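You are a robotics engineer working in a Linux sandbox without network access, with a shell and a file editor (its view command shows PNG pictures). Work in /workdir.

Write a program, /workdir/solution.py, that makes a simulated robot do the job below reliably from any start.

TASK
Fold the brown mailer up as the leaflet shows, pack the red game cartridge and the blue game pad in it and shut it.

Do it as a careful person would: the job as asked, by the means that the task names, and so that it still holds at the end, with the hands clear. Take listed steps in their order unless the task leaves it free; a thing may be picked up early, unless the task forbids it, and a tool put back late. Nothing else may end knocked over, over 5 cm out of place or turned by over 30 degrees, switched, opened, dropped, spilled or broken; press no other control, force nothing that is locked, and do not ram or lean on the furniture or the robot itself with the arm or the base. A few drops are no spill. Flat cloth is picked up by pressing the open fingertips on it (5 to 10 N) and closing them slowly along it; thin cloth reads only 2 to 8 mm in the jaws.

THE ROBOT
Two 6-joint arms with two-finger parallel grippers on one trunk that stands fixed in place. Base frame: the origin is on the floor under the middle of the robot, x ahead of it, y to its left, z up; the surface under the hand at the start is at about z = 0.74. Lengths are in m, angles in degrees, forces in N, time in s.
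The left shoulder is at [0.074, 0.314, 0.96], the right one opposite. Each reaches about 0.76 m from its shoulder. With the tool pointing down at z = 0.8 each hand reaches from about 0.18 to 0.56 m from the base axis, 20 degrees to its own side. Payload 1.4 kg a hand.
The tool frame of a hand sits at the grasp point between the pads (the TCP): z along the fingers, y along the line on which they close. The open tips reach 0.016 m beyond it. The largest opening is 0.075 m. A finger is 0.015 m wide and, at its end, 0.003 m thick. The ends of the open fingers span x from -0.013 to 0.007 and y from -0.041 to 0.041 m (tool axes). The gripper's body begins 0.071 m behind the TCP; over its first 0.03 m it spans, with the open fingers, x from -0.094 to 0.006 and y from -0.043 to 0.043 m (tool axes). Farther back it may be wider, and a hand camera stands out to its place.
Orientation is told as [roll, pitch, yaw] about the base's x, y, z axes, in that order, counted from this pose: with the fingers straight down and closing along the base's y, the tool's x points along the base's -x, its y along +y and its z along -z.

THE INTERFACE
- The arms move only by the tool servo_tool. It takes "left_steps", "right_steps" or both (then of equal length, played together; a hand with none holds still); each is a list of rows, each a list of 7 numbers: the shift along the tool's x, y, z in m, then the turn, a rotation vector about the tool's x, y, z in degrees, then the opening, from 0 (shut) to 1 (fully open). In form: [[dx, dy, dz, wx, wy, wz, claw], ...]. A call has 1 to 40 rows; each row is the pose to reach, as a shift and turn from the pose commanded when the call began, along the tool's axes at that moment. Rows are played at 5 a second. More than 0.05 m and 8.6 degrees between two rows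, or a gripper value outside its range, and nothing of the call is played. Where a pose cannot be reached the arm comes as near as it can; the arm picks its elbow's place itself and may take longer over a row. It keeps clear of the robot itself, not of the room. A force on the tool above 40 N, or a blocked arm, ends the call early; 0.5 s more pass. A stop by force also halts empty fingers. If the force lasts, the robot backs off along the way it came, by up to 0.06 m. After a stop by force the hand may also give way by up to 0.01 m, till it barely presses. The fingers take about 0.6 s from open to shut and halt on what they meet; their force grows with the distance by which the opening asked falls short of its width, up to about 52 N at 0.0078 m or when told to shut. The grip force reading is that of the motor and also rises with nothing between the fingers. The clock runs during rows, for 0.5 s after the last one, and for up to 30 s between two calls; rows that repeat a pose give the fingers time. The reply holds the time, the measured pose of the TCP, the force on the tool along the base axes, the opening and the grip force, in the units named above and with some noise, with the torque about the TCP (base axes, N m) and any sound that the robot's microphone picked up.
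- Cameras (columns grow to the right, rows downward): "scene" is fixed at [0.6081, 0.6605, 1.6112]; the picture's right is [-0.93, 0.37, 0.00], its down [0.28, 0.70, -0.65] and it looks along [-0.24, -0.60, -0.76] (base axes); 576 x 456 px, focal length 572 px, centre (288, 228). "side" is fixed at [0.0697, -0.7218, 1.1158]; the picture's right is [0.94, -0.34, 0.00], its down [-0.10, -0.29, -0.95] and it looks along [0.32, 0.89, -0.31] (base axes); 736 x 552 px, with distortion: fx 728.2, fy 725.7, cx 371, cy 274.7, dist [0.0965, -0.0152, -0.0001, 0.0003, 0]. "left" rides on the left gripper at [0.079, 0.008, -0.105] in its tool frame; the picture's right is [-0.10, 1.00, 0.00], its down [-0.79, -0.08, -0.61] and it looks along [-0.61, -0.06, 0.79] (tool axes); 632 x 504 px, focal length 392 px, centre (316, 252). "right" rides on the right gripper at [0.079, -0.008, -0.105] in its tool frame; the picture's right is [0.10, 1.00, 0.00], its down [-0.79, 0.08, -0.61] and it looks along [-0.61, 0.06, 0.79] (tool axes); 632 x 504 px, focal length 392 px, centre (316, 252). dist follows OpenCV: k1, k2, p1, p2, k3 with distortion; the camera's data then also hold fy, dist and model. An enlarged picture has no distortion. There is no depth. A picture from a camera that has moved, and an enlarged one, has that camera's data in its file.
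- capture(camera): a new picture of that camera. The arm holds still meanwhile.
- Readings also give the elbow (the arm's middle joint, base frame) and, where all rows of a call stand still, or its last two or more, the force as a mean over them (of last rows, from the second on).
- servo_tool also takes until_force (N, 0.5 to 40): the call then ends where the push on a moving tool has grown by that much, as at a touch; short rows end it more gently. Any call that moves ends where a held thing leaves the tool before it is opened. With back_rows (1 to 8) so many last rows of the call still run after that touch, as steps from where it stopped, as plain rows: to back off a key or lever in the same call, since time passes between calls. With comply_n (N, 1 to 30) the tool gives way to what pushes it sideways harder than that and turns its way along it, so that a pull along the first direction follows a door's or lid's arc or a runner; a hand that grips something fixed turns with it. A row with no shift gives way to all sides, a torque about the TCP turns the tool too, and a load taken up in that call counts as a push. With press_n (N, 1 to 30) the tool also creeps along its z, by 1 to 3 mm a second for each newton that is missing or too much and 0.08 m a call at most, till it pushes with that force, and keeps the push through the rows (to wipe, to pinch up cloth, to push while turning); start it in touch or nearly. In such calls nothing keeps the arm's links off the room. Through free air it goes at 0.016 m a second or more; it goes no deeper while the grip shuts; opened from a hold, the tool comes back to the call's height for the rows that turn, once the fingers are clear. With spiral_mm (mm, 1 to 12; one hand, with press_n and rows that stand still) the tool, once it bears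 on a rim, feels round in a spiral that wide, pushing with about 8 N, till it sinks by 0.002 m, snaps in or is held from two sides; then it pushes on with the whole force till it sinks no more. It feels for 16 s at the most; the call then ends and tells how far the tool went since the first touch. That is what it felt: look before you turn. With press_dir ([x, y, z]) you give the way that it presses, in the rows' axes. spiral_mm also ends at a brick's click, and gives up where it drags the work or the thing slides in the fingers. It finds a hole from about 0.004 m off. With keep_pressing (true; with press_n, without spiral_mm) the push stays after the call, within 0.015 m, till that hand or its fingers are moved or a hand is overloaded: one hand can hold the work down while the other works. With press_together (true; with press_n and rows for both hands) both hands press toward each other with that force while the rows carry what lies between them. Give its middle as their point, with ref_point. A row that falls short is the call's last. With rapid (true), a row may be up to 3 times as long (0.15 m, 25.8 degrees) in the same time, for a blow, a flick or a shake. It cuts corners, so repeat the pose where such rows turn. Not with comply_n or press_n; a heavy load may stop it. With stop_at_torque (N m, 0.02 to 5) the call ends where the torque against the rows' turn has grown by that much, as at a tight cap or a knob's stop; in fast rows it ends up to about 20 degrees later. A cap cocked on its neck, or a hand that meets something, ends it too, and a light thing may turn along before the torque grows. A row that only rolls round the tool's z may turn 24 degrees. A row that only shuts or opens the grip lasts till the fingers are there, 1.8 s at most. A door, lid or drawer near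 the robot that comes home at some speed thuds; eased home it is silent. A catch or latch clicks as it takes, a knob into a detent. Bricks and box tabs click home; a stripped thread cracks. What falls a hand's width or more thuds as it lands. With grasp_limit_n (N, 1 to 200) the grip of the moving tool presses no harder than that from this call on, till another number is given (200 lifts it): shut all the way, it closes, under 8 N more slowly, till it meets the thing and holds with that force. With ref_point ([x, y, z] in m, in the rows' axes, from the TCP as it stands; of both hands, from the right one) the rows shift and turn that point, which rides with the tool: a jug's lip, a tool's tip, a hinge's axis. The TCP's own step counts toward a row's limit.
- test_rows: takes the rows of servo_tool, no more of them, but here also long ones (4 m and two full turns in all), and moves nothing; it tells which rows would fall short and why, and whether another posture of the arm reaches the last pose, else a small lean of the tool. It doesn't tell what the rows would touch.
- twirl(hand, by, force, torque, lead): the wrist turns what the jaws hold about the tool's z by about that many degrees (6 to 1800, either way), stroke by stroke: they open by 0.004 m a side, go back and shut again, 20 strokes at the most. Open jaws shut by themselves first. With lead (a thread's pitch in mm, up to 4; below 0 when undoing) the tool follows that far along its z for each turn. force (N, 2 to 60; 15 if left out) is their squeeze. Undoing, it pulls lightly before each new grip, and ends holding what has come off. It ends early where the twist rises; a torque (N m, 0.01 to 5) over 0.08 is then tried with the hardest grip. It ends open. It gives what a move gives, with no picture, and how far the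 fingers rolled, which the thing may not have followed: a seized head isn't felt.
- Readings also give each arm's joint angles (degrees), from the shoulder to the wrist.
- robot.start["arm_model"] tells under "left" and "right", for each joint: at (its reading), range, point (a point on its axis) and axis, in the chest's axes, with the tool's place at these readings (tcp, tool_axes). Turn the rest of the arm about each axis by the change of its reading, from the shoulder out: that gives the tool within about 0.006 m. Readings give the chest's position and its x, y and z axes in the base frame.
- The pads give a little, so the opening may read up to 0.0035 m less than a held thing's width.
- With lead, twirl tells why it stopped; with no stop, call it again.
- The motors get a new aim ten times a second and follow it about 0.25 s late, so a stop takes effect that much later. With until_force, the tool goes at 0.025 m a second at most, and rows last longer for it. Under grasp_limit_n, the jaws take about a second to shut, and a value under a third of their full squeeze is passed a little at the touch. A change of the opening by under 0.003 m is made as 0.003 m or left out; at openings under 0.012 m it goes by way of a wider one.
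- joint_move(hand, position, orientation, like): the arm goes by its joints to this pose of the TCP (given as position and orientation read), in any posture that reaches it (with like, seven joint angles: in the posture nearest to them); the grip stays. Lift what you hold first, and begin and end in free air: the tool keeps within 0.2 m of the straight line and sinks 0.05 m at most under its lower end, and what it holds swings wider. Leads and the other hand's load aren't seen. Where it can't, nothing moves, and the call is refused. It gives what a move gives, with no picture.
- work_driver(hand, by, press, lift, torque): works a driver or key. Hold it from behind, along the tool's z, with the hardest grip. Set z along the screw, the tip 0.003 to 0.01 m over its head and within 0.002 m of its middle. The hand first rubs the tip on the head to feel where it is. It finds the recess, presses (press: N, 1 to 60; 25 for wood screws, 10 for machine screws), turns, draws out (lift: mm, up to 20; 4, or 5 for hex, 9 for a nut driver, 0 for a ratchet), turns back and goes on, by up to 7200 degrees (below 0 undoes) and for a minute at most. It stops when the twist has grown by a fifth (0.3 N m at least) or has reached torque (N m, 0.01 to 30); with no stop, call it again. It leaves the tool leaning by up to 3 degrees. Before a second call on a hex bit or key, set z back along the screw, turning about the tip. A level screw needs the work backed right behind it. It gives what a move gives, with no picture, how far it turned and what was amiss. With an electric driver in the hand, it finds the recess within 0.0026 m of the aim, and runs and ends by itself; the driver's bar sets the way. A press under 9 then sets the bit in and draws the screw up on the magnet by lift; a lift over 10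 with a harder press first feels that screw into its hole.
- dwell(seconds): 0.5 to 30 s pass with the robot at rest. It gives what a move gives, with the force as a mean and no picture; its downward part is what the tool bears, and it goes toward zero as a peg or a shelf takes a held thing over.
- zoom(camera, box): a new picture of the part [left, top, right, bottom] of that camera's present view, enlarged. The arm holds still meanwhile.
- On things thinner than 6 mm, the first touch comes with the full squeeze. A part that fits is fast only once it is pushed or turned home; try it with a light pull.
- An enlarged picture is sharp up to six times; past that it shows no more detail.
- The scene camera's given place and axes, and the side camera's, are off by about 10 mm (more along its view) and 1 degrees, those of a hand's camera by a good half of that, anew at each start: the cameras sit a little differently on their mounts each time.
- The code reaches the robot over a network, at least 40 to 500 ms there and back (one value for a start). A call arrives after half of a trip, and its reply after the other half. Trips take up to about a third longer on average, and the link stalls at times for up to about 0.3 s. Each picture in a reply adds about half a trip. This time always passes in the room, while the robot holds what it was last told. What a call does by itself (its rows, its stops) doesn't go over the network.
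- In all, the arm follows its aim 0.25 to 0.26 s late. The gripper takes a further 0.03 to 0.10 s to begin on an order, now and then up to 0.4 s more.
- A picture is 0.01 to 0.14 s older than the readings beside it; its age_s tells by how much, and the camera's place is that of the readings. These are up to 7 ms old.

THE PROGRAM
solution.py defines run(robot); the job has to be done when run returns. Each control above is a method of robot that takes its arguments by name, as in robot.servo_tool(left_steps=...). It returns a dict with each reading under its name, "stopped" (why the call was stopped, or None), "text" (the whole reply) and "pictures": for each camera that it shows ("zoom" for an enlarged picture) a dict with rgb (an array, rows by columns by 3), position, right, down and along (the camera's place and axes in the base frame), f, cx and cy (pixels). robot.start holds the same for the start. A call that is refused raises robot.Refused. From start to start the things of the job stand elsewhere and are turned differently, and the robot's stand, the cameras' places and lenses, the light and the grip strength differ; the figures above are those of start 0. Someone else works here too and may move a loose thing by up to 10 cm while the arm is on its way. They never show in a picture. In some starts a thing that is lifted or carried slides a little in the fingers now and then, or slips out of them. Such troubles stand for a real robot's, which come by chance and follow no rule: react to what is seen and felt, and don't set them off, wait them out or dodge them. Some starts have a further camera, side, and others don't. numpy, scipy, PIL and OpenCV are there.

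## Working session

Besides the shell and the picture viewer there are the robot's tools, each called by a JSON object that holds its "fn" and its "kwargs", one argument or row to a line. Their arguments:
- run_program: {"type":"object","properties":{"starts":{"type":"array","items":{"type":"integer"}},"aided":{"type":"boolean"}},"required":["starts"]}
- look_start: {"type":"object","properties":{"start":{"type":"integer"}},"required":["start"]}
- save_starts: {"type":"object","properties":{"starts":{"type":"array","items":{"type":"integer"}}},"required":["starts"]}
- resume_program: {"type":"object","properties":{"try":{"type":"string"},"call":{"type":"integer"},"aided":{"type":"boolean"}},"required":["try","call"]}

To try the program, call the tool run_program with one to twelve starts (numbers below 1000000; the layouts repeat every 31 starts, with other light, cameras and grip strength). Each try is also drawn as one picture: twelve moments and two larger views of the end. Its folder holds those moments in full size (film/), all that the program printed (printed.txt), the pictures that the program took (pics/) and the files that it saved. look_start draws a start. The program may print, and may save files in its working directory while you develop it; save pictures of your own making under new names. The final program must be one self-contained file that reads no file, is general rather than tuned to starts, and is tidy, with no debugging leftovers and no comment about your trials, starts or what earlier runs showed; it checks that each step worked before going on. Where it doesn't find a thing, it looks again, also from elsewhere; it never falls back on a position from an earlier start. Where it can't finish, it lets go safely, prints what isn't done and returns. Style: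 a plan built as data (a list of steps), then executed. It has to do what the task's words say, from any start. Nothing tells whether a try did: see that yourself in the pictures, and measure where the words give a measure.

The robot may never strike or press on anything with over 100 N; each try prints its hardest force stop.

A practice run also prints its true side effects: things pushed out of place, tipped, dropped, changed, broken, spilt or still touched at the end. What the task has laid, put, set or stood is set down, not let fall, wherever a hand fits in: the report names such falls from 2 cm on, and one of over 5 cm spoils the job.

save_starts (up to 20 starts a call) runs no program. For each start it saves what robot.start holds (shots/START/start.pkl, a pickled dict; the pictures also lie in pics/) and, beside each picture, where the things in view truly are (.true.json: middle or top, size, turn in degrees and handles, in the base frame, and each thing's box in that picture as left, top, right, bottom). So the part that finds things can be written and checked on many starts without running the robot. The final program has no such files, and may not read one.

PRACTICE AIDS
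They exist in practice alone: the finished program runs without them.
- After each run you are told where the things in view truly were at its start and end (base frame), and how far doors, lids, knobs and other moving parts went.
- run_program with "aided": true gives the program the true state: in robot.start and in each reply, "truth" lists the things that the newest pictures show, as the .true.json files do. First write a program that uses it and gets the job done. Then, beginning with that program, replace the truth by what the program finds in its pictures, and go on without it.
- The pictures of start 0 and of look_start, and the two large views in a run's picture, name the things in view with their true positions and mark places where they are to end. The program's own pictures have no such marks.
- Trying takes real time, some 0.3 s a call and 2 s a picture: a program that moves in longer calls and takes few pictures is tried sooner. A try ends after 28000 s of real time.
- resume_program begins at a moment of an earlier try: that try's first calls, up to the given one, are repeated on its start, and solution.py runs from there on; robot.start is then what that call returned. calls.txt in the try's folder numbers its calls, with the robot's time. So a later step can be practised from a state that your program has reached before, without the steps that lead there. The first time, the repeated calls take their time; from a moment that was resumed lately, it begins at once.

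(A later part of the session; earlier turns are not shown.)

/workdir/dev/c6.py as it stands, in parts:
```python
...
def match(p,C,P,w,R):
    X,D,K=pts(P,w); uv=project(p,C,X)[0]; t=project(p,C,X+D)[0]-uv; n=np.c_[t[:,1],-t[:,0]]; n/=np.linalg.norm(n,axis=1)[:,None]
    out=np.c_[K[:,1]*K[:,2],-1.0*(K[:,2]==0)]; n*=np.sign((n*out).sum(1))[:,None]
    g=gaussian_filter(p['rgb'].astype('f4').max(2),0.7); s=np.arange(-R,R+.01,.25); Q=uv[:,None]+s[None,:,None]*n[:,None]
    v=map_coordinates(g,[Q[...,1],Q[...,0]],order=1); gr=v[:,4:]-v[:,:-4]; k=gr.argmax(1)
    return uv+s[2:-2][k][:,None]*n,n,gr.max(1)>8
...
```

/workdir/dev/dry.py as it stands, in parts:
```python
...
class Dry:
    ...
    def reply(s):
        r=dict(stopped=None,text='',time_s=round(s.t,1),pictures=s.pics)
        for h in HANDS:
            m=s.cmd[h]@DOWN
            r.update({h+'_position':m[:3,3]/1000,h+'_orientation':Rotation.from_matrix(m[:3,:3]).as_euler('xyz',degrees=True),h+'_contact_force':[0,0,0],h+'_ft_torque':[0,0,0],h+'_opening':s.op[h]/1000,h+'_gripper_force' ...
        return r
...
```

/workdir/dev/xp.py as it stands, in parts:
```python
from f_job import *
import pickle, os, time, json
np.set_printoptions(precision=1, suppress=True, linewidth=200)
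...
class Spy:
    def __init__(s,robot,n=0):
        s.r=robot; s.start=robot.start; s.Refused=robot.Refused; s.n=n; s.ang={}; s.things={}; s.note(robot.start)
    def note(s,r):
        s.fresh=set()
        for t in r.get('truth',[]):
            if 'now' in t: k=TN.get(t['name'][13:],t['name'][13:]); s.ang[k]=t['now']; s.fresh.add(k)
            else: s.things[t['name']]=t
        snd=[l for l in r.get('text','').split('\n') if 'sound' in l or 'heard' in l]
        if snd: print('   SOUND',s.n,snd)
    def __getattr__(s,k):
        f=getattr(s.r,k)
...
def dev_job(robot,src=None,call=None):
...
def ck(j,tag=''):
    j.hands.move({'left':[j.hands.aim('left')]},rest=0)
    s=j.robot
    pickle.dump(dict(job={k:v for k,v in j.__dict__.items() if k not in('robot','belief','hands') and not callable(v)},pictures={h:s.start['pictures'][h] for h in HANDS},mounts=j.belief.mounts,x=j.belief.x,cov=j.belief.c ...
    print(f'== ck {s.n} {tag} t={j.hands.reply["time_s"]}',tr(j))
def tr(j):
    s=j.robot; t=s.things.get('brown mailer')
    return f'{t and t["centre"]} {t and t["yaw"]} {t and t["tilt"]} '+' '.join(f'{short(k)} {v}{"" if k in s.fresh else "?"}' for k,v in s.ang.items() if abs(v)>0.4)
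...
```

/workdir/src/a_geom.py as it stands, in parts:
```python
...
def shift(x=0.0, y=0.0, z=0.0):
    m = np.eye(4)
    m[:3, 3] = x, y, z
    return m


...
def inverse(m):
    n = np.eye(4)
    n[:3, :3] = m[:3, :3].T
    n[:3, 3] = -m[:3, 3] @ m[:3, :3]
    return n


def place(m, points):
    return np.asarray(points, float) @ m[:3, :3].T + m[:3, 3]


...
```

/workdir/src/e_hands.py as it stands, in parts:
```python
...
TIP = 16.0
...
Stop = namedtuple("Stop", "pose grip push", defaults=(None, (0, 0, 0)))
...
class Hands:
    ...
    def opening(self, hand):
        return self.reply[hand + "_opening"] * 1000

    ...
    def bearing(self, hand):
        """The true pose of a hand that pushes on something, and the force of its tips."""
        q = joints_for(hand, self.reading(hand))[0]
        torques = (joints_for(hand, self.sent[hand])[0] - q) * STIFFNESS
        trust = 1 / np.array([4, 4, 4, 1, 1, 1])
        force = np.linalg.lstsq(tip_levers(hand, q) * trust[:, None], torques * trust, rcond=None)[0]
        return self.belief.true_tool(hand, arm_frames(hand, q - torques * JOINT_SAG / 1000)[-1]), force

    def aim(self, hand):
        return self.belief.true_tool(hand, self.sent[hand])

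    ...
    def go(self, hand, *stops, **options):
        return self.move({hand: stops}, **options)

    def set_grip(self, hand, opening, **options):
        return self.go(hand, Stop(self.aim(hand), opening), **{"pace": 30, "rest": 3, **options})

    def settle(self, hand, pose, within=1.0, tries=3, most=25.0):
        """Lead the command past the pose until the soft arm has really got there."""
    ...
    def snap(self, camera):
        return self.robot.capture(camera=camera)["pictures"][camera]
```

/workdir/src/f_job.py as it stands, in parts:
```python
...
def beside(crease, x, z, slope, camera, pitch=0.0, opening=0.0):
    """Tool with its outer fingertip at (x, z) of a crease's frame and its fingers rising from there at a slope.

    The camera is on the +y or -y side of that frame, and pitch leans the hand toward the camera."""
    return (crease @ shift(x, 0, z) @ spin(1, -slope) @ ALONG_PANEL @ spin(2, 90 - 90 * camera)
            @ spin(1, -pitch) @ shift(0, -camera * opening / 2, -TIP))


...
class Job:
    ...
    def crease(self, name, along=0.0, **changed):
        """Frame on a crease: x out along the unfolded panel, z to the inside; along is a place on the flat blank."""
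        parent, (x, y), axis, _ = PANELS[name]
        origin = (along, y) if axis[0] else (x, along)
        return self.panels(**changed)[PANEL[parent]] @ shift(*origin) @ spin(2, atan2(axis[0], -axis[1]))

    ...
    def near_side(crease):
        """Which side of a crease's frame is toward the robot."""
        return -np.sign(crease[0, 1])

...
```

```bash
cd /workdir; cat dev/x8lib.py dev/x8.py dev/mk.py dev/dry.py; cat runs/034_start3/printed.txt | tail -120
```

```text
from x7lib import *
def tips_down(j,x,y,toward,turn,lean,op):
    pose=upright((x,y,0),toward+turn,lean,toward)
    at=place(pose,[(a,b*(op/2+3),TIP) for a in (-6,6) for b in (-1,1)])
    return j.belief.mailer()@shift(z=CARD-at[:,2].min())@pose
def press_at(j,hand,pose,opening,force):
    j.travel(hand,shift(z=22)@pose,opening); j.hands.go(hand,shift(z=4)@pose,pace=8,rest=0); j.hands.go(hand,Stop(pose,None,(0,0,-force)),pace=20,rest=0)
    j.holding=(hand,pose,force)
def refresh(j):
    j.hands.snap('scene'); sync(j); follow(j)
def raise_back2(j,h,peak,hold=6,along=0):
    H=j.hands; g=OTHER[h]; K=j.crease('back',along); c=j.near_side(K); pt=(0,0,TIP); names=['back','lid','flap']; S=lambda: st(j,h,K,pt,*names)
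    press_at(j,g,tips_down(j,0,25,280,80,33,0),0,10)
    T=lambda x,z,s=34: beside(K,x,z,s,c,0,0)
    over=lambda b: T(*polar(np.interp(b,(2,14),(182,179)),b),np.interp(b,(5,90),(34,50)))
    j.travel(h,T(215,24),0); H.settle(h,T(215,24),2); j.hands.snap('scene')
    H.go(h,T(198,11),T(182,6),pace=8); print('under',S())
    H.go(h,*[Stop(over(b),None,(0,0,1.2)) for b in (4,7,11,16,22)],pace=8,rest=0); print('lifted',S())
    sweep(j,h,K,pt,over,lambda b:0,22,peak+10,push=1.2,step=30,most=3,names=names)
    H.reply=j.robot.dwell(seconds=hold); print('held',S())
    H.go(h,*[over(b) for b in np.linspace(peak+10,45,6)],over(45)@shift(z=-50),pace=20,rest=0); print('rest',S())
    let_go(j); guess(j,'back',0.64*(peak-11.5)); sync(j,'lid','flap')
def front_grip(j,along,angle,camera,pitch=0,r=36):
    return beside(j.crease('front',along),*polar(r,angle),angle,camera,pitch)
def turn_box(j,h,x,y,yaw):
    H=j.hands; a=j.belief.angle('front'); c=j.near_side(j.crease('front'))
    G=front_grip(j,0,a,c,20); j.travel(h,G@shift(z=-40),24); H.settle(h,G@shift(z=-40)); H.go(h,G,pace=8); H.set_grip(h,0)
    p0=j.belief.x[:3].copy(); rel=inverse(j.belief.mailer())@H.pose(h); goal=np.array([x,y,p0[2]+wrap(yaw-p0[2])])
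    at=lambda p: shift(p[0],p[1],TABLE)@spin(2,p[2])@rel
    H.go(h,*[at(p) for p in np.linspace(p0,goal,10)],pace=12); H.settle(h,at(goal),2)
    M=H.pose(h)@inverse(rel); j.belief.x[:3]=M[0,3],M[1,3],atan2(M[1,0],M[0,0]); j.belief.jostle(4,2)
    H.set_grip(h,24); H.go(h,H.aim(h)@shift(z=-45)); print('turned',j.belief.x[:3],tr(j)); j.__dict__.pop('tp',0)
EARS={'back':((28,54,92),(72,50,140)),'front':((15,32,-10),(45,28,15))}
def ear_pose(j,name,b,r=32,h=37):
    wall=j.panels()[PANEL[PANELS[name][0]]]; sx=np.sign(PANELS[name][1][0]); sy=1 if 'back' in name else -1
    u,v,n=wall[:3,0]*sx,wall[:3,1]*sy,wall[:3,2]; o=place(wall,(80*sx,sy*(49+h),0))
    p=np.array(EARS[name.split()[1]]); lam,lean,gam=p[0]+(p[1]-p[0])*np.clip(b/140,0,1)
    x,z=polar(r,b,0); return pointing(o+x*u+z*n,cos(lean)*v+sin(lean)*(cos(lam)*u+sin(lam)*n),cos(gam)*u+sin(gam)*n)
def fold_ear(j,h,name,peak=134,hold=4):
    H=j.hands; K=j.crease(name,(49+37)*(1 if 'back' in name else -1)); pt=(0,0,TIP); names=[name,name.split()[1]]; S=lambda: st(j,h,K,pt,*names)
    over=lambda b: ear_pose(j,name,b); out=ear_pose(j,name,-14,62,50)
    j.travel(h,out,0); H.settle(h,out,2); H.go(h,ear_pose(j,name,-20,40),over(-15),pace=8); j.hands.snap('scene'); print('behind',S())
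    sweep(j,h,K,pt,over,lambda b:0,-15,peak,push=1.8,step=40,most=4,names=names)
    H.reply=j.robot.dwell(seconds=hold); print('held',S())
    H.go(h,*[over(b) for b in np.linspace(peak,60,5)],ear_pose(j,name,60,40,80),pace=16,rest=0); print('rest',S()); guess(j,name,0.62*(peak-11.5))
def hold_front(j,h,angle=89,force=8):
    H=j.hands; a=j.belief.angle('front'); s=-SIDE[h]; G=lambda a: front_grip(j,42*s,a,s,25)
    j.travel(h,G(a)@shift(z=-40),24); H.settle(h,G(a)@shift(z=-40)); H.go(h,G(a),pace=8); H.set_grip(h,0)
    j.rest=a; H.go(h,Stop(G(angle),None,(0,0,-force)),pace=8); j.belief.expect('front',angle,1); j.holding=h,G(angle),force
    print('front held',tr(j))
def roll_side(j,h,side):
    H=j.hands; g,gp,gf=j.holding; K=j.crease(side+' outer wall',-20); c=j.near_side(K); W=lambda x,z: K[:3,:3]@(x,0,z); pt=(0,0,TIP)
    names=[side+' '+n for n in('outer wall','wall top','inner wall','front ear','back ear')]+['front','back']; S=lambda: st(j,h,K,pt,*names)
    far=K@shift(-166.6,0,-1.4); tilt=lambda a: far@spin(1,-a)@inverse(far)@gp
    over=lambda b: beside(K,*polar(98,b,3),np.interp(b,(20,92),(35,70)),c,np.interp(b,(20,92),(0,22)))
    j.travel(h,beside(K,150,30,35,c),0); H.settle(h,beside(K,150,30,35,c),2)
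    H.go(g,*[Stop(tilt(a),None,(0,0,-2)) for a in (0,5,10)],pace=6); j.hands.snap('scene'); print('tilted',S(),tr(j))
    H.go(h,beside(K,130,11,35,c),over(6),pace=8); print('under',S())
    H.move({g:[Stop(tilt(a),None,(0,0,-f)) for a,f in ((10,2),(5,2),(0,3),(0,gf))],h:[Stop(over(b),None,(0,0,1)) for b in (12,18,24,30)]},pace=6,rest=0); print('lifted',S())
    sweep(j,h,K,pt,over,lambda b:0,30,92,push=1.1,step=32,most=2,names=names); j.hands.snap('scene')
    def curl(a):
        x,z=np.array((0,58))+polar(6.7,90+a/2)+polar(34,90+a,3)
        w=np.interp(a,(10,60),(0,1))*(np.interp(a,(110,150),(12,1.4))-x)
        f=np.array(polar(0,90+a,-2.6))*(np.interp(a,(110,150),(1,0)),1)
        return Stop(beside(K,x,z,np.interp(a,(0,50),(70,90)),c,22,-w),max(w,0),W(*f))
    for seg in ((10,20,30,40),(50,60,70,80),(90,100,110,120),(130,140,150),(160,170,180)):
        H.go(h,*map(curl,seg),pace=6,rest=0); pt=(0,-c*H.opening(h)/2,TIP); p=place(inverse(K)@H.bearing(h)[0],pt)
        print(seg[-1],'tip',p,'want',place(inverse(K)@curl(seg[-1]).pose,pt),'op',round(H.opening(h),1),S(),'holder',(inverse(K)@H.pose(g)-inverse(K)@gp)[:3,3])
    ck(j,'before squeeze')
    H.set_grip(h,0); print('squeezed',H.opening(h),S(),H.reply['text'][-300:])
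    H.set_grip(h,30); print('open',S())
    H.go(h,shift(z=70)@H.aim(h)); print('up',S())
from x8lib import *
def run(robot):
    j=dev_job(robot,'033_start3',131)
    j.stand_by('right'); hold_front(j,'left')
    fold_ear(j,'right','right front ear'); ck(j,'ear')
    roll_side(j,'right','right')
    g,gp,_=j.holding; j.hands.go(g,gp); j.hands.set_grip(g,40); j.hands.go(g,gp@shift(z=-50)); j.stand_by(g); refresh(j)
    j.look('right','right outer wall','back'); ck(j,'rolled')
#!/usr/bin/env python3
"""mk.py [extra dev files]: src/*.py + extras -> solution.py"""
import sys,glob,re,py_compile
parts=sorted(glob.glob('/workdir/src/[a-y]_*.py'))+(['/workdir/dev/'+f for f in sys.argv[1:]] if sys.argv[1:] else glob.glob('/workdir/src/z_*.py'))
out='\n\n'.join(re.sub(r'^from ([a-z]_\w+|xp|x\w+lib) import \*\n+','',open(f).read(),flags=re.M) for f in parts)
open('/workdir/solution.py','w').write(out); py_compile.compile('/workdir/solution.py',doraise=True); print(len(out.splitlines()),'lines')
"""dry.py module [src call]: run a program on a kinematic stand-in (no physics)"""
import sys; sys.path[:0]=['/workdir/src','/workdir/dev']
from xp import *
import importlib
class Dry:
    Refused=RuntimeError
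    def __init__(s,start=3,ck=None):
        s.start=dict(pickle.load(open(f'/workdir/shots/{start}/start.pkl','rb'))); s.t=0; s.pics=s.start['pictures']
        s.cmd={h:read_pose(s.start,h) for h in HANDS}; s.op={h:75. for h in HANDS}
        if ck: c=pickle.load(open(ck,'rb')); s.cmd,s.op=dict(c['sent']),dict(c['grip'])
        s.start.update(s.reply())
    def reply(s):
        r=dict(stopped=None,text='',time_s=round(s.t,1),pictures=s.pics)
        for h in HANDS:
            m=s.cmd[h]@DOWN
            r.update({h+'_position':m[:3,3]/1000,h+'_orientation':Rotation.from_matrix(m[:3,:3]).as_euler('xyz',degrees=True),h+'_contact_force':[0,0,0],h+'_ft_torque':[0,0,0],h+'_opening':s.op[h]/1000,h+'_gripper_force':0})
        return r
    def servo_tool(s,**kw):
        for h in HANDS:
            if h+'_steps' in kw:
                rows=kw[h+'_steps']; n=len(rows); last=np.eye(4)
                for r in rows:
                    m=motion(np.multiply(r[:6],(1e3,1e3,1e3,1,1,1))); d=twist(inverse(last)@m); last=m
                    assert norm(d[:3])<=50 and norm(d[3:])<=8.6,d
                s.cmd[h]=s.cmd[h]@m; s.op[h]=rows[-1][6]*75
        s.t+=n/5+0.8; return s.reply()
    def dwell(s,seconds): s.t+=seconds; return s.reply()
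    def capture(s,camera): return s.reply()
if __name__=='__main__':
    Belief.see=lambda *a,**k: 0.9
    m=importlib.import_module(sys.argv[1]); os.chdir('/tmp')
    m.run(Dry(ck=f'/workdir/runs/{sys.argv[2]}/ck{sys.argv[3]}.pkl' if sys.argv[2:] else None))
front held [0.389, 0.023, 0.741] -91.0 0 fro 88.6 bac 43.5 Lbacear 0.5 Rbacear 80.4 fla 31.6? Rfroear 1.2
behind [r41.0 b-26.9 y2 Fr-1.1 Ft0.5 Rfroear=1.2 fro=88.6]
    25 [r34.5 b3.2 y1 Fr-1.4 Ft2.8 Rfroear=29.2 fro=88.6]
    43 [r30.6 b48.4 y-0 Fr0.8 Ft2.4 Rfroear=70.5 fro=88.8]
    88 [r26.5 b98.3 y1 Fr1.0 Ft0.9 Rfroear=113.9 fro=88.8]
    134 [r25.8 b112.7 y1 Fr-0.0 Ft2.3 Rfroear=125.7 fro=88.7]
    134 [r24.3 b115.5 y1 Fr-0.2 Ft3.8 Rfroear=127.5 fro=88.6]
    134 [r22.4 b119.6 y1 Fr-0.1 Ft4.7 Rfroear=129.2 fro=88.5]
    134 [r22.4 b120.5 y1 Fr-0.0 Ft4.7 Rfroear=129.2 fro=88.5]
    134 [r22.2 b121.4 y1 Fr-0.0 Ft4.6 Rfroear=129.4 fro=88.5]
    134 [r22.1 b122.2 y1 Fr0.1 Ft4.5 Rfroear=129.7 fro=88.4]
    134 [r21.2 b121.7 y1 Fr0.3 Ft4.6 Rfroear=128.9 fro=88.4]
held [r21.4 b122.1 y1 Fr0.3 Ft4.6 Rfroear=128.6 fro=88.4]
rest [r34.6 b42.7 y-36 Fr0.9 Ft1.2 Rfroear=76.3 fro=88.6]
== ck 155 ear t=391.9 [0.387, 0.024, 0.741] -92.0 0 fro 88.6 bac 43.6 Rbacear 80.4 fla 31.6? Rfroear 76.3
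tilted [r152.8 b10.6 y-0 Fr-3.5 Ft-0.3 Routwal=0.3 Rwaltop=0.3 Rinnwal=0.1 Rfroear=76.2 Rbacear=80.3 fro=89.0 bac=43.6] [0.388, 0.025, 0.757] -91.0 8 Lwaltop 4.4 Loutwal 3.2 fro 89.0 bac 43.6 Rbacear 80.3 fla 31.6? Rfroear 76.2
under [r102.2 b6.2 y-11 Fr-4.4 Ft-2.6 Routwal=0.3 Rwaltop=0.3 Rinnwal=0.1 Rfroear=76.2 Rbacear=80.3 fro=89.0 bac=43.6]
lifted [r101.5 b24.5 y-9 Fr-2.9 Ft1.4 Routwal=18.2 Rwaltop=12.0 Rinnwal=10.8 Rfroear=76.5 Rbacear=80.3 fro=89.3 bac=43.8]
    62 [r96.9 b57.5 y-9 Fr-1.5 Ft1.9 Routwal=49.2 Rwaltop=16.5 Rinnwal=7.6 Rfroear=84.7 Rbacear=80.3 fro=88.7 bac=43.8]
    89 [r96.2 b89.1 y-8 Fr-0.1 Ft1.5 Routwal=82.9 Rwaltop=14.1 Rinnwal=5.7 Rfroear=88.7 Rbacear=83.9 fro=89.0 bac=43.8]
    92 [r95.9 b90.4 y-8 Fr-0.5 Ft1.6 Routwal=84.6 Rwaltop=13.4 Rinnwal=5.3 Rfroear=88.9 Rbacear=85.2 fro=89.0 bac=43.8]
40 tip [-28.3  -7.2  92.2] want [-21.7   0.   92.3] op 20.0 [r96.5 b107.0 y-7 Fr-1.5 Ft1.4 Routwal=90.4 Rwaltop=31.9 Rinnwal=13.4 Rfroear=90.0 Rbacear=91.6 fro=89.1 bac=43.8] holder [-3.3 -3.1 -2. ]
80 tip [-41.   -6.1  69.1] want [-37.7   0.   72. ] op 50.2 [r80.4 b120.7 y-6 Fr-1.6 Ft0.7 Routwal=87.7 Rwaltop=72.1 Rinnwal=12.5 Rfroear=89.2 Rbacear=91.4 fro=89.2 bac=42.5] holder [-3.3 -3.1 -2. ]
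120 tip [-34.9  -5.2  52.2] want [-36.8   0.   46.9] op 46.3 [r62.8 b123.8 y-5 Fr-5.4 Ft3.2 Routwal=83.5 Rwaltop=86.8 Rinnwal=27.1 Rfroear=88.8 Rbacear=84.1 fro=89.2 bac=40.4] holder [-3.3 -3.  -2. ]
150 tip [-25.7  -5.9  35.9] want [-26.   -0.   31.8] op 27.3 [r44.1 b125.6 y-6 Fr-3.6 Ft3.1 Routwal=89.0 Rwaltop=98.8 Rinnwal=45.5 Rfroear=89.3 Rbacear=88.6 fro=89.3 bac=39.5] holder [-3.3 -3.  -2. ]
180 tip [-15.9  -5.2  34.9] want [-12.2   0.   24. ] op 16.1 [r38.3 b114.4 y-5 Fr-6.2 Ft3.3 Routwal=90.4 Rwaltop=86.3 Rinnwal=77.0 Rfroear=89.8 Rbacear=89.9 fro=89.3 bac=39.4] holder [-3.4 -2.9 -2.1]
== ck 172 before squeeze t=429.2 [0.388, 0.025, 0.741] -91.0 0 Lwaltop 1.3 Loutwal 0.9 fro 89.3 bac 39.4 Rbacear 89.9 fla 31.6? Routwal 90.4 Rwaltop 86.2 Rinnwal 77.2 Rfroear 89.8
squeezed 15.6 [r38.6 b115.0 y-6 Fr-6.3 Ft3.3 Routwal=90.4 Rwaltop=84.8 Rinnwal=79.0 Rfroear=90.0 Rbacear=90.0 fro=89.3 bac=39.4] per_force: 54.1
right_joint angles: [40.7, 31.4, 0.0, 109.8, 23.8, 101.7, 37.4]
right_elbow: [0.1799, -0.197, 1.1848]
right joints allow a turn about the tool's z of: [80.0, -10.0]
chest position: [-0.0002, 0.0001, 0.9603]
chest axes: [[1.0, 0.0, 0.0002], [0.0, 1.0, 0.0001], [-0.0002, -0.0001, 1.0]]
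open [r29.2 b121.1 y-6 Fr-1.4 Ft0.4 Routwal=88.8 Rwaltop=90.7 Rinnwal=69.2 Rfroear=89.3 Rbacear=88.4 fro=89.3 bac=39.4]
up [r87.0 b95.7 y-10 Fr1.8 Ft-0.1 Routwal=51.2 Rwaltop=52.0 Rinnwal=43.1 Rfroear=85.5 Rbacear=80.5 fro=89.3 bac=40.0]
  see#182 right q 0.76 pose [390.1  28.1 -90.4] d [-0.2  0.3 -0.1] 
== ck 183 rolled t=453.0 [0.389, 0.025, 0.741] -91.0 0 Lwaltop 1.3? Loutwal 0.8? fro 74.9 bac 40.2 Rbacear 80.5 fla 31.4 Routwal 50.6 Rwaltop 52.0 Rinnwal 43.1 Rfroear 76.3
```

```bash
cd /workdir; ls runs/034_start3 runs/034_start3/film runs/034_start3/pics; cat dev/mont.py; tail -30 runs/034_start3/calls.txt
```

```text
runs/034_start3:
calls.txt
ck155.pkl
ck172.pkl
ck183.pkl
film
film.png
pics
printed.txt
see182.pkl
solution.py

runs/034_start3/film:
00_176s.png
01_198s.png
02_211s.png
03_237s.png
04_267s.png
05_300s.png
06_315s.png
07_352s.png
08_388s.png
09_416s.png
10_439s.png
11_453s.png

runs/034_start3/pics:
181_scene.json
181_scene.png
200_scene.json
200_scene.png
206_scene.json
206_scene.png
221_scene.json
221_scene.png
223_right.json
223_right.png
import sys,glob
from PIL import Image, ImageDraw
def mont(files,out,cols=3,W=480,crop=None):
    ims=[Image.open(f).convert('RGB') for f in files]
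    if crop: ims=[im.crop(crop) for im in ims]
    H=max(int(W*im.height/im.width) for im in ims)
    M=Image.new('RGB',(W*cols,H*((len(ims)+cols-1)//cols)))
    for i,(im,f) in enumerate(zip(ims,files)):
        t=im.resize((W,int(W*im.height/im.width)),Image.LANCZOS); ImageDraw.Draw(t).text((3,3),f.split('/')[-1][:-4],fill=(255,255,0))
        M.paste(t,((i%cols)*W,(i//cols)*H))
    M.save(out)
if __name__=='__main__':
    mont(sys.argv[3:],'/workdir/pics/m.png',int(sys.argv[1]),int(sys.argv[2]))
154 390.7 s servo_tool
155 391.9 s servo_tool
156 396.1 s servo_tool
157 397.5 s servo_tool
158 398.9 s servo_tool
159 401.9 s servo_tool
160 402.3 s capture
161 405.5 s servo_tool
162 408.3 s servo_tool
163 411.1 s servo_tool
164 413.6 s servo_tool
165 415.2 s servo_tool
166 415.7 s capture
167 418.5 s servo_tool
168 421.6 s servo_tool
169 424.4 s servo_tool
170 426.0 s servo_tool
171 428.1 s servo_tool
172 429.2 s servo_tool
173 431.0 s servo_tool
174 432.8 s servo_tool
175 435.2 s servo_tool
176 437.0 s servo_tool
177 439.1 s servo_tool
178 441.3 s servo_tool
179 445.7 s servo_tool
180 446.2 s capture
181 450.9 s servo_tool
182 451.3 s capture
183 453.0 s servo_tool
```

View /workdir/runs/034_start3/film.png

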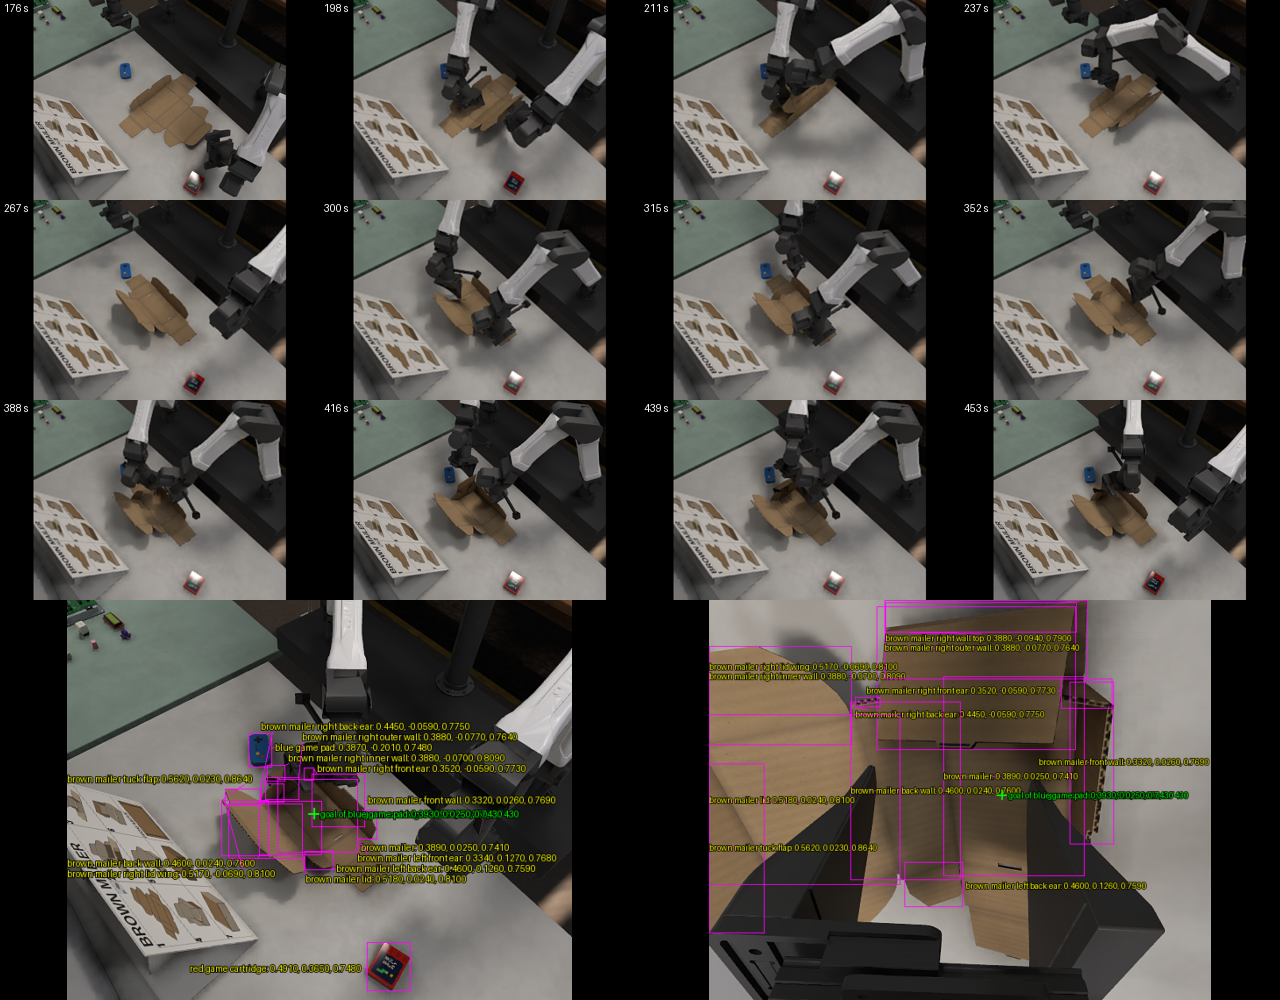

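View /workdir/runs/034_start3/pics/223_right.png

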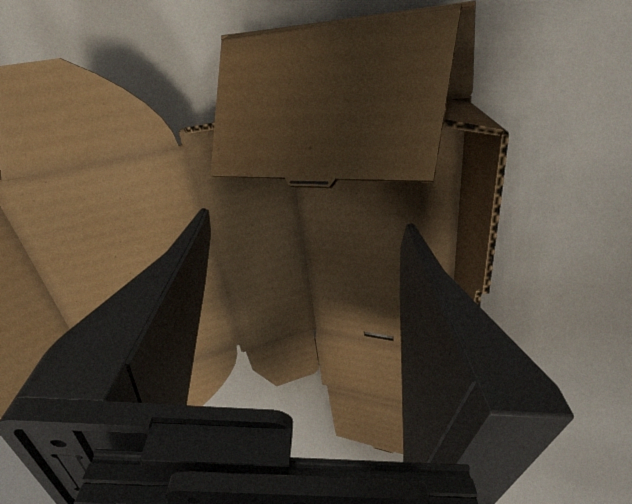

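```bash
cd /workdir; cat > dev/x8.py <<'EOF'
from x8lib import *
def run(robot):
    j=dev_job(robot,'034_start3',172); H=j.hands; h='right'; side='right'
    K=j.crease(side+' outer wall',-20); c=j.near_side(K)
    names=[side+' '+n for n in('outer wall','wall top','inner wall','front ear','back ear')]+['front','back']
    def S(tag):
        P,F=H.bearing(h); op=H.opening(h)
        print(tag,'op',round(op,1),'in',place(inverse(K)@P,(0,-c*op/2,TIP)),'out',place(inverse(K)@P,(0,c*op/2,TIP)),'z',(inverse(K)@P)[:3,2].round(2).tolist(),'y',(inverse(K)@P)[:3,1].round(2).tolist(),'F',F@K[:3,:3],'g',H.reply['right_gripper_force'],tr(j))
    S('start')
    H.snap('left'); H.snap('right')
    print([ (t['name'],t['centre'],t.get('size')) for t in H.reply['truth'] if 'right' in t['name']])
    H.set_grip(h,0); S('shut')
    j.robot.zoom(camera='left',box=[150,60,480,330])
    H.set_grip(h,24); S('open')
    T=lambda z,op,x=1.4: Stop(beside(K,x,z,90,c,22,-op) if False else beside(K,x-op,z,90,c,22,-op),op)
    H.go(h,T(16,26)); S('lower'); H.settle(h,T(16,26).pose); S('settled')
    H.go(h,T(16,18),T(16,12),pace=4); S('12')
    H.set_grip(h,0); S('shut'); j.robot.zoom(camera='left',box=[150,60,480,330])
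    H.go(h,shift(z=6)@H.aim(h),pace=3); S('pulled')
    H.go(h,shift(z=6)@H.aim(h),pace=3); S('pulled')
    H.go(h,shift(z=-12)@H.aim(h),pace=3); S('back')
    H.set_grip(h,30); S('open')
    H.go(h,shift(z=70)@H.aim(h)); S('up')
EOF
dev/mk.py xp.py x7lib.py x8lib.py x8.py; cat shots/3/*.true.json 2>/dev/null | head -c 600; ls shots/3 shots/3/pics
```

```text
1101 lines
shots/3:
pics
start.pkl

shots/3/pics:
000_left.json
000_left.png
000_left.true.json
000_right.json
000_right.png
000_right.true.json
000_scene.json
000_scene.png
000_scene.true.json
000_side.json
000_side.png
000_side.true.json
```

{"fn": "resume_program", "kwargs": {
  "try": "034_start3",
  "call": 172,
  "aided": true
}}

```text
start 3: the program ran to its end; ended at 455 s after 17 calls; force stops 0; side effects: post box front is still touched; picture: runs/035_start3/film.png
truly, at the start (base frame, m): brown mailer middle [0.354, 0.161, 0.741], turned 25.0 degrees; red game cartridge middle [0.491, 0.365, 0.748], turned 108.0 degrees; brown mailer inside top [0.352, 0.164, 0.743], turned 25.0 degrees; blue game pad middle [0.388, -0.234, 0.748], turned -28.0 degrees; brown mailer left front ear middle [0.294, 0.049, 0.741], turned to -0.0 degrees (shut 90.0, open 0.0); brown mailer left inner wall middle [0.194, 0.086, 0.741], turned to -0.0 degrees (shut 90.0, open 0.0); brown mailer left wall top middle [0.223, 0.1, 0.741], turned to -0.0 degrees (shut 90.0, open 0.0); brown mailer left outer wall middle [0.252, 0.113, 0.741], turned to -0.0 degrees (shut 90.0, open 0.0); brown mailer front wall middle [0.387, 0.09, 0.741], turned to 0.0 degrees (shut 90.0, open 0.0); brown mailer back wall middle [0.321, 0.231, 0.741], turned to -0.0 degrees (shut 90.0, open 0.0); brown mailer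 lid middle [0.289, 0.301, 0.741], turned to -0.0 degrees (shut 90.0, open 0.0); brown mailer left lid wing middle [0.205, 0.262, 0.741], turned to 0.0 degrees (shut 90.0, open 0.0); brown mailer left back ear middle [0.23, 0.187, 0.741], turned to 0.0 degrees (shut 90.0, open 0.0); brown mailer right lid wing middle [0.374, 0.34, 0.741], turned to 0.0 degrees (shut 90.0, open 0.0); brown mailer right back ear middle [0.414, 0.273, 0.741], turned to 0.0 degrees (shut 90.0, open 0.0); brown mailer tuck flap middle [0.259, 0.367, 0.741], turned to -0.0 degrees (shut 90.0, open 0.0)
truly, at the end (base frame, m): brown mailer middle [0.389, 0.025, 0.742], turned -91.0 degrees; red game cartridge middle [0.491, 0.365, 0.748], turned 108.0 degrees; brown mailer inside top [0.393, 0.025, 0.743], turned -91.0 degrees; blue game pad middle [0.387, -0.201, 0.748], turned -29.0 degrees; brown mailer right front ear middle [0.36, -0.054, 0.769], turned to 89.4 degrees (shut 90.0, open 0.0); brown mailer right outer wall middle [0.388, -0.058, 0.771], turned to 89.6 degrees (shut 90.0, open 0.0); brown mailer right inner wall middle [0.388, -0.051, 0.773], turned to 99.8 degrees (shut 90.0, open 0.0); brown mailer right wall top middle [0.388, -0.055, 0.8], turned to 79.3 degrees (shut 90.0, open 0.0); brown mailer front wall middle [0.34, 0.026, 0.77], turned to 89.1 degrees (shut 90.0, open 0.0); brown mailer left front ear middle [0.341, 0.127, 0.769], turned to 0.1 degrees (shut 90.0, open 0.0); brown mailer right back ear middle [0.445, -0.056, 0.775], turned to 89.1 degrees (shut 90.0, open 0.0); brown mailer left outer wall middle [0.391, 0.138, 0.742], turned to 0.8 degrees (shut 90.0, open 0.0); brown mailer left wall top middle [0.391, 0.17, 0.743], turned to 1.3 degrees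 (shut 90.0, open 0.0); brown mailer back wall middle [0.461, 0.024, 0.76], turned to 39.6 degrees (shut 90.0, open 0.0); brown mailer left back ear middle [0.461, 0.126, 0.759], turned to 0.4 degrees (shut 90.0, open 0.0); brown mailer left inner wall middle [0.392, 0.202, 0.744], turned to 0.2 degrees (shut 90.0, open 0.0)
truly, parts that move: brown mailer left front ear turns from 90 (shut) to 0 (open) degrees: -0 at the start, -0 to 0.1 on the way, 0.1 at the end; brown mailer left inner wall turns from 90 (shut) to 0 (open) degrees: -0 at the start, -0.3 to 0.2 on the way, 0.2 at the end; brown mailer left wall top turns from 90 (shut) to 0 (open) degrees: -0 at the start, -0 to 4.4 on the way, 1.3 at the end; brown mailer left outer wall turns from 90 (shut) to 0 (open) degrees: -0 at the start, -0 to 3.3 on the way, 0.8 at the end; brown mailer front wall turns from 90 (shut) to 0 (open) degrees: 0 at the start, 0 to 89.4 on the way, 89.1 at the end; brown mailer back wall turns from 90 (shut) to 0 (open) degrees: -0 at the start, -0 to 43.8 on the way, 39.6 at the end; brown mailer lid turns from 90 (shut) to 0 (open) degrees: -0 at the start, -0 to 0.4 on the way, 0.4 at the end; brown mailer left lid wing turns from 90 (shut) to 0 (open) degrees: 0 at the start, 0 to 0.4 on the way, 0.4 at the end
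2 [0.388, 0.025, 0.741] -91.0 0 Lwaltop 1.3 Loutwal 0.9 fro 89.3 bac 39.4 Rbacear 88.5 fla 31.6? Routwal 88.9 Rwaltop 91.4 Rinnwal 70.6 Rfroear 89.3
settled op 24.4 in [-22.2  -3.9  13.3] out [ 2.2 -3.9 13.4] z [0.0, 0.36, -0.93] y [-1.0, -0.0, -0.01] F [ 0.2  2.5 -0.3] g 0.7 [0.388, 0.025, 0.741] -91.0 0 Lwaltop 1.3 Loutwal 0.9 fro 89.3 bac 39.4 Rbacear 88.6 fla 31.6? Routwal 88.9 Rwaltop 91.1 Rinnwal 72.1 Rfroear 89.3
stopped: stopped in row 6 (right hand): the held thing left the tool; the commanded pose is now the measured one
astray right [-3.7  4.5 -2. ]
12 op 12.5 in [-10.8  -2.9  13.7] out [ 1.7 -2.9 13.9] z [0.01, 0.37, -0.93] y [-1.0, 0.01, -0.01] F [-0.7 -0.2 -0.3] g 0.3 [0.39, 0.024, 0.742] -91.0 0 Lwaltop 1.3 Loutwal 0.9 fro 89.0 bac 39.4 Rbacear 89.1 fla 31.6? Routwal 89.6 Rwaltop 78.2 Rinnwal 100.9 Rfroear 89.4
shut op 8.6 in [-8.4 -3.5 13.3] out [ 0.2 -3.6 13.4] z [0.01, 0.37, -0.93] y [-1.0, 0.01, -0.01] F [-0.7 -0.1 -0.2] g 53.6 [0.389, 0.025, 0.742] -91.0 0 Lwaltop 1.3 Loutwal 0.8 fro 89.1 bac 39.5 Rbacear 89.6 fla 31.6? Routwal 90.1 Rwaltop 79.3 Rinnwal 101.2 Rfroear 89.5
pulled op 8.6 in [-8.2 -3.8 13. ] out [ 0.4 -3.9 13.1] z [0.01, 0.37, -0.93] y [-1.0, 0.01, -0.01] F [-0.2 -1.2  3.6] g 54.2 [0.389, 0.025, 0.742] -91.0 0 Lwaltop 1.3 Loutwal 0.8 fro 89.1 bac 39.5 Rbacear 89.6 fla 31.6? Routwal 90.1 Rwaltop 79.3 Rinnwal 101.2 Rfroear 89.5
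pulled op 8.6 in [-8.  -4.  12.6] out [ 0.6 -4.  12.7] z [0.01, 0.37, -0.93] y [-1.0, 0.01, -0.01] F [ 0.4 -2.3  7.5] g 54.3 [0.389, 0.025, 0.742] -91.0 0 Lwaltop 1.3 Loutwal 0.8 fro 89.1 bac 39.5 Rbacear 89.6 fla 31.6? Routwal 90.1 Rwaltop 79.3 Rinnwal 101.2 Rfroear 89.5
back op 8.6 in [-9.  -3.4 12.3] out [-0.4 -3.5 12.4] z [0.01, 0.37, -0.93] y [-1.0, 0.0, -0.01] F [-0.5 -0.4  0.5] g 53.8 [0.39, 0.026, 0.742] -91.0 0 Lwaltop 1.3 Loutwal 0.8 fro 89.1 bac 39.5 Rbacear 89.6 fla 31.6? Routwal 90.1 Rwaltop 79.3 Rinnwal 101.2 Rfroear 89.5
open op 30.4 in [-18.9  -2.8  11. ] out [11.5 -3.1 11.5] z [0.02, 0.37, -0.93] y [-1.0, 0.01, -0.02] F [-0.7 -0.6  1.1] g 0.1 [0.39, 0.026, 0.742] -91.0 0 Lwaltop 1.3 Loutwal 0.8 fro 89.1 bac 39.6 Rbacear 89.1 fla 31.6? Routwal 89.6 Rwaltop 79.3 Rinnwal 99.8 Rfroear 89.4
astray right [-12.8 -13.4 -75.1]
up op 30.4 in [-19.4  -2.6  14.8] out [11.  -2.8 15.3] z [0.02, 0.37, -0.93] y [-1.0, 0.01, -0.02] F [ 0.7 -1.3 -0.6] g 0.1 [0.389, 0.025, 0.742] -91.0 0 Lwaltop 1.3 Loutwal 0.8 fro 89.1 bac 39.6 Rbacear 89.1 fla 31.6? Routwal 89.6 Rwaltop 79.3 Rinnwal 99.8 Rfroear 89.4
```

```bash
cd /workdir; head -c 2500 runs/035_start3/printed.txt; ls runs/035_start3/pics; python3 dev/mont.py 2 632 runs/035_start3/pics/*.png
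```

```text
start op 16.1 in [-16.1  -5.7  34.8] out [-0.  -5.8 34.4] z [-0.02, 0.36, -0.93] y [-1.0, 0.01, 0.02] F [-0.4  2.9 -7. ] g 32.1 [0.388, 0.025, 0.741] -91.0 0 Lwaltop 1.3 Loutwal 0.9 fro 89.3 bac 39.4 Rbacear 89.9 fla 31.6? Routwal 90.4 Rwaltop 86.2 Rinnwal 77.2 Rfroear 89.8
[('brown mailer right front ear', [0.36, -0.054, 0.769], None), ('brown mailer right wall top', [0.388, -0.054, 0.8], None), ('brown mailer right inner wall', [0.388, -0.043, 0.773], None), ('brown mailer right outer wall', [0.388, -0.058, 0.771], None), ('brown mailer right back ear', [0.444, -0.055, 0.775], None)]
shut op 15.6 in [-16.1  -6.   34.7] out [-0.5 -6.  34.4] z [-0.02, 0.36, -0.93] y [-1.0, 0.01, 0.02] F [-0.4  2.9 -7. ] g 53.8 [0.388, 0.025, 0.741] -91.0 0 Lwaltop 1.3 Loutwal 0.9 fro 89.3 bac 39.4 Rbacear 90.0 fla 31.6? Routwal 90.4 Rwaltop 84.7 Rinnwal 79.3 Rfroear 90.0
open op 24.4 in [-19.6  -5.8  24.5] out [ 4.8 -5.8 24.2] z [-0.01, 0.35, -0.94] y [-1.0, 0.0, 0.01] F [ 0.5  1.3 -1. ] g 0.0 [0.388, 0.025, 0.741] -91.0 0 Lwaltop 1.3 Loutwal 0.9 fro 89.4 bac 39.4 Rbacear 88.5 fla 31.6? Routwal 88.9 Rwaltop 91.1 Rinnwal 71.9 Rfroear 89.3
lower op 24.4 in [-24.2  -7.3  16.5] out [ 0.2 -7.2 16.4] z [-0.0, 0.35, -0.94] y [-1.0, -0.0, 0.0] F [ 0.1  1.4 -1.5] g 0.2 [0.388, 0.025, 0.741] -91.0 0 Lwaltop 1.3 Loutwal 0.9 fro 89.3 bac 39.4 Rbacear 88.5 fla 31.6? Routwal 88.9 Rwaltop 91.4 Rinnwal 70.6 Rfroear 89.3
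settled op 24.4 in [-22.2  -3.9  13.3] out [ 2.2 -3.9 13.4] z [0.0, 0.36, -0.93] y [-1.0, -0.0, -0.01] F [ 0.2  2.5 -0.3] g 0.7 [0.388, 0.025, 0.741] -91.0 0 Lwaltop 1.3 Loutwal 0.9 fro 89.3 bac 39.4 Rbacear 88.6 fla 31.6? Routwal 88.9 Rwaltop 91.1 Rinnwal 72.1 Rfroear 89.3
stopped: stopped in row 6 (right hand): the held thing left the tool; the commanded pose is now the measured one
astray right [-3.7  4.5 -2. ]
12 op 12.5 in [-10.8  -2.9  13.7] out [ 1.7 -2.9 13.9] z [0.01, 0.37, -0.93] y [-1.0, 0.01, -0.01] F [-0.7 -0.2 -0.3] g 0.3 [0.39, 0.024, 0.742] -91.0 0 Lwaltop 1.3 Loutwal 0.9 fro 89.0 bac 39.4 Rbacear 89.1 fla 31.6? Routwal 89.6 Rwaltop 78.2 Rinnwal 100.9 Rfroear 89.4
shut op 8.6 in [-8.4 -3.5 13.3] out [ 0.2 -3.6 13.4] z [0.01, 0.37, -0.93] y [-1.0, 0.01, -0.01] F [-0.7 -0.1 -0.2] g 53.6 [0.389, 0.025, 0.742] -91.0 0 Lwaltop 1.3 Loutwal 0.8 fro 89.1 bac 39.5 Rbacear 89.6 fla 31.6? Routwal 90.1 Rwaltop 79.3 Rinnwal 101.2 Rfroear 89.5
pulled op 8.6 in [-8.2 -3.8 13. ] out [ 0.4 -3.9 13.1] z [0.01, 0.37, -0.93] y [-1.0, 0.01, -0.01] F [-0.2 -1.2  3.6] g 54.2 [0.3217_left.json
217_left.png
218_right.json
218_right.png
220_zoom.json
220_zoom.png
228_zoom.json
228_zoom.png
```

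View /workdir/pics/m.png

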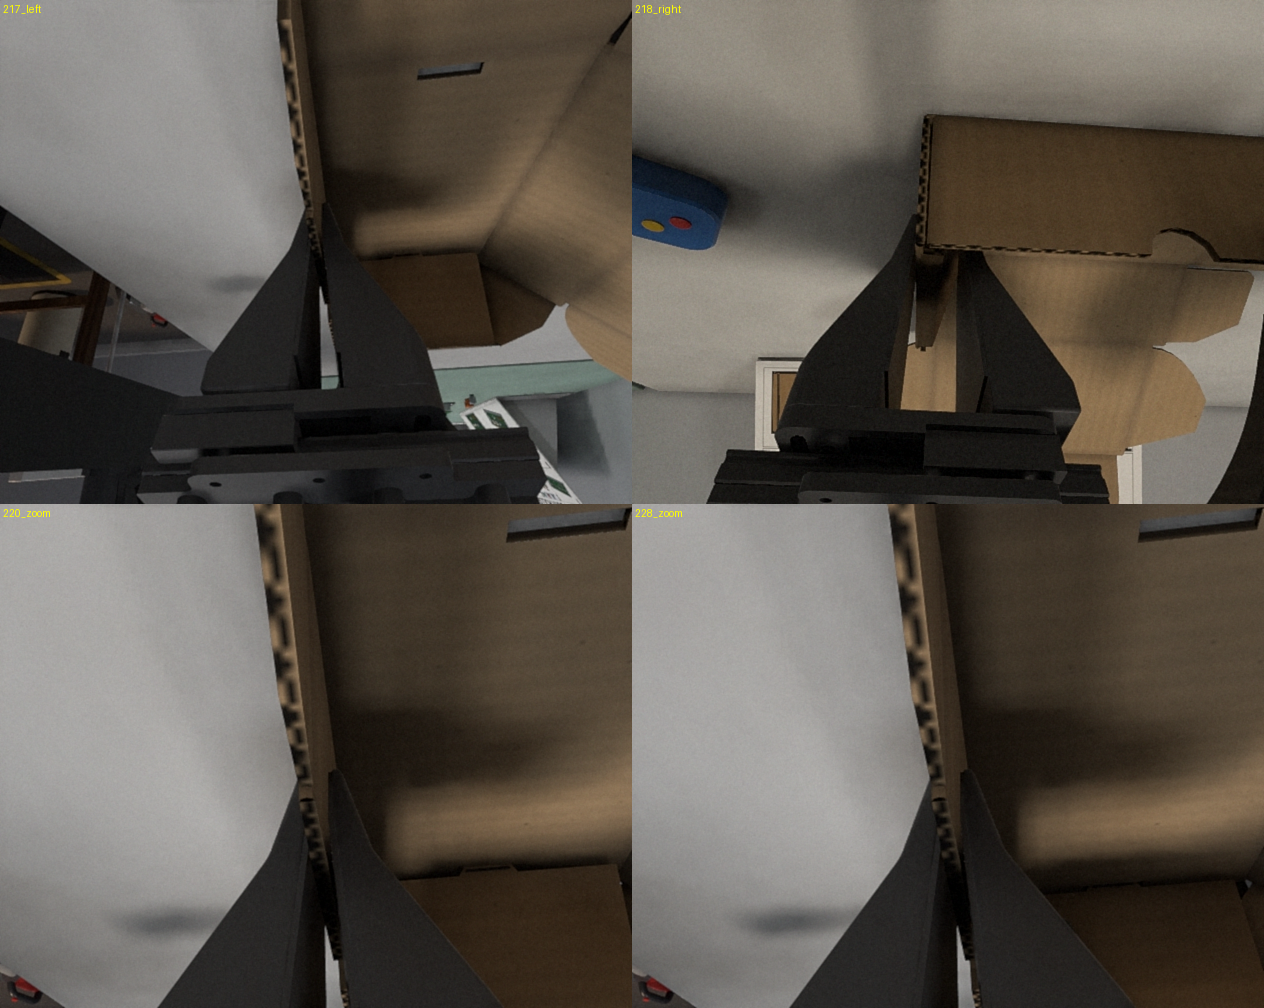

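```bash
cd /workdir; python3 - <<'EOF'
import re
s=open('dev/xp.py').read()
s=s.replace("""        snd=[l for l in r.get('text','').split('\\n') if 'sound' in l or 'heard' in l]
        if snd: print('   SOUND',s.n,snd)""","""        snd=[l for l in r.get('text','').split('\\n') if l.strip() and not re.match(r'time_s|(left|right)_(pos|ori|con|ft_|ope|gri|joi|elb)|chest|(left|right) joints allow|truth|Picture|picture',l)]
        if snd and s.n>s.n0: print('   TEXT',s.n,[l[:300] for l in snd])""").replace("import pickle, os, time, json","import pickle, os, time, json, re").replace("s.n=n; s.ang","s.n=s.n0=n; s.ang")
open('dev/xp.py','w').write(s)
EOF
cat > dev/x8.py <<'EOF'
from x8lib import *
def run(robot):
    j=dev_job(robot,'034_start3',172); H=j.hands; h='right'; side='right'
    K=j.crease(side+' outer wall',-20); c=j.near_side(K)
    def S(tag):
        P,F=H.bearing(h); op=H.opening(h)
        print(tag,'op',round(op,1),'in',place(inverse(K)@P,(0,-c*op/2,TIP)),'F',F@K[:3,:3],'g',H.reply['right_gripper_force'],tr(j)[22:])
    T=lambda z,op,x=1.4,push=(0,0,0): Stop(beside(K,x-op,z,90,c,22,-op),op,push)
    H.set_grip(h,26); H.go(h,T(16,26)); H.settle(h,T(16,26).pose); S('settled')
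    H.set_grip(h,0); S('shut'); print(list(H.reply))
    for f in (4,8,12):
        H.go(h,T(14,0,-3.3,(0,0,-f))); S(f'down{f}')
    H.go(h,T(14,0,-3.3)); H.set_grip(h,26); S('open'); ck(j)
    H.go(h,shift(z=70)@H.aim(h)); S('up')
    H.go(h,T(75,26)); S('up')
    H.set_grip(h,0); Q=lambda z,f=0:Stop(beside(K,-4.5,z,90,c,22),0,(0,0,-f))
    H.go(h,Q(66)); H.settle(h,Q(66).pose); S('over')
    for f in (2,5,10,15):
        H.go(h,Q(61,f)); S(f'press{f}')
    H.go(h,Q(61),Q(80)); S('off'); ck(j)
EOF
dev/mk.py xp.py x7lib.py x8lib.py x8.py
```

```text
1098 lines
```

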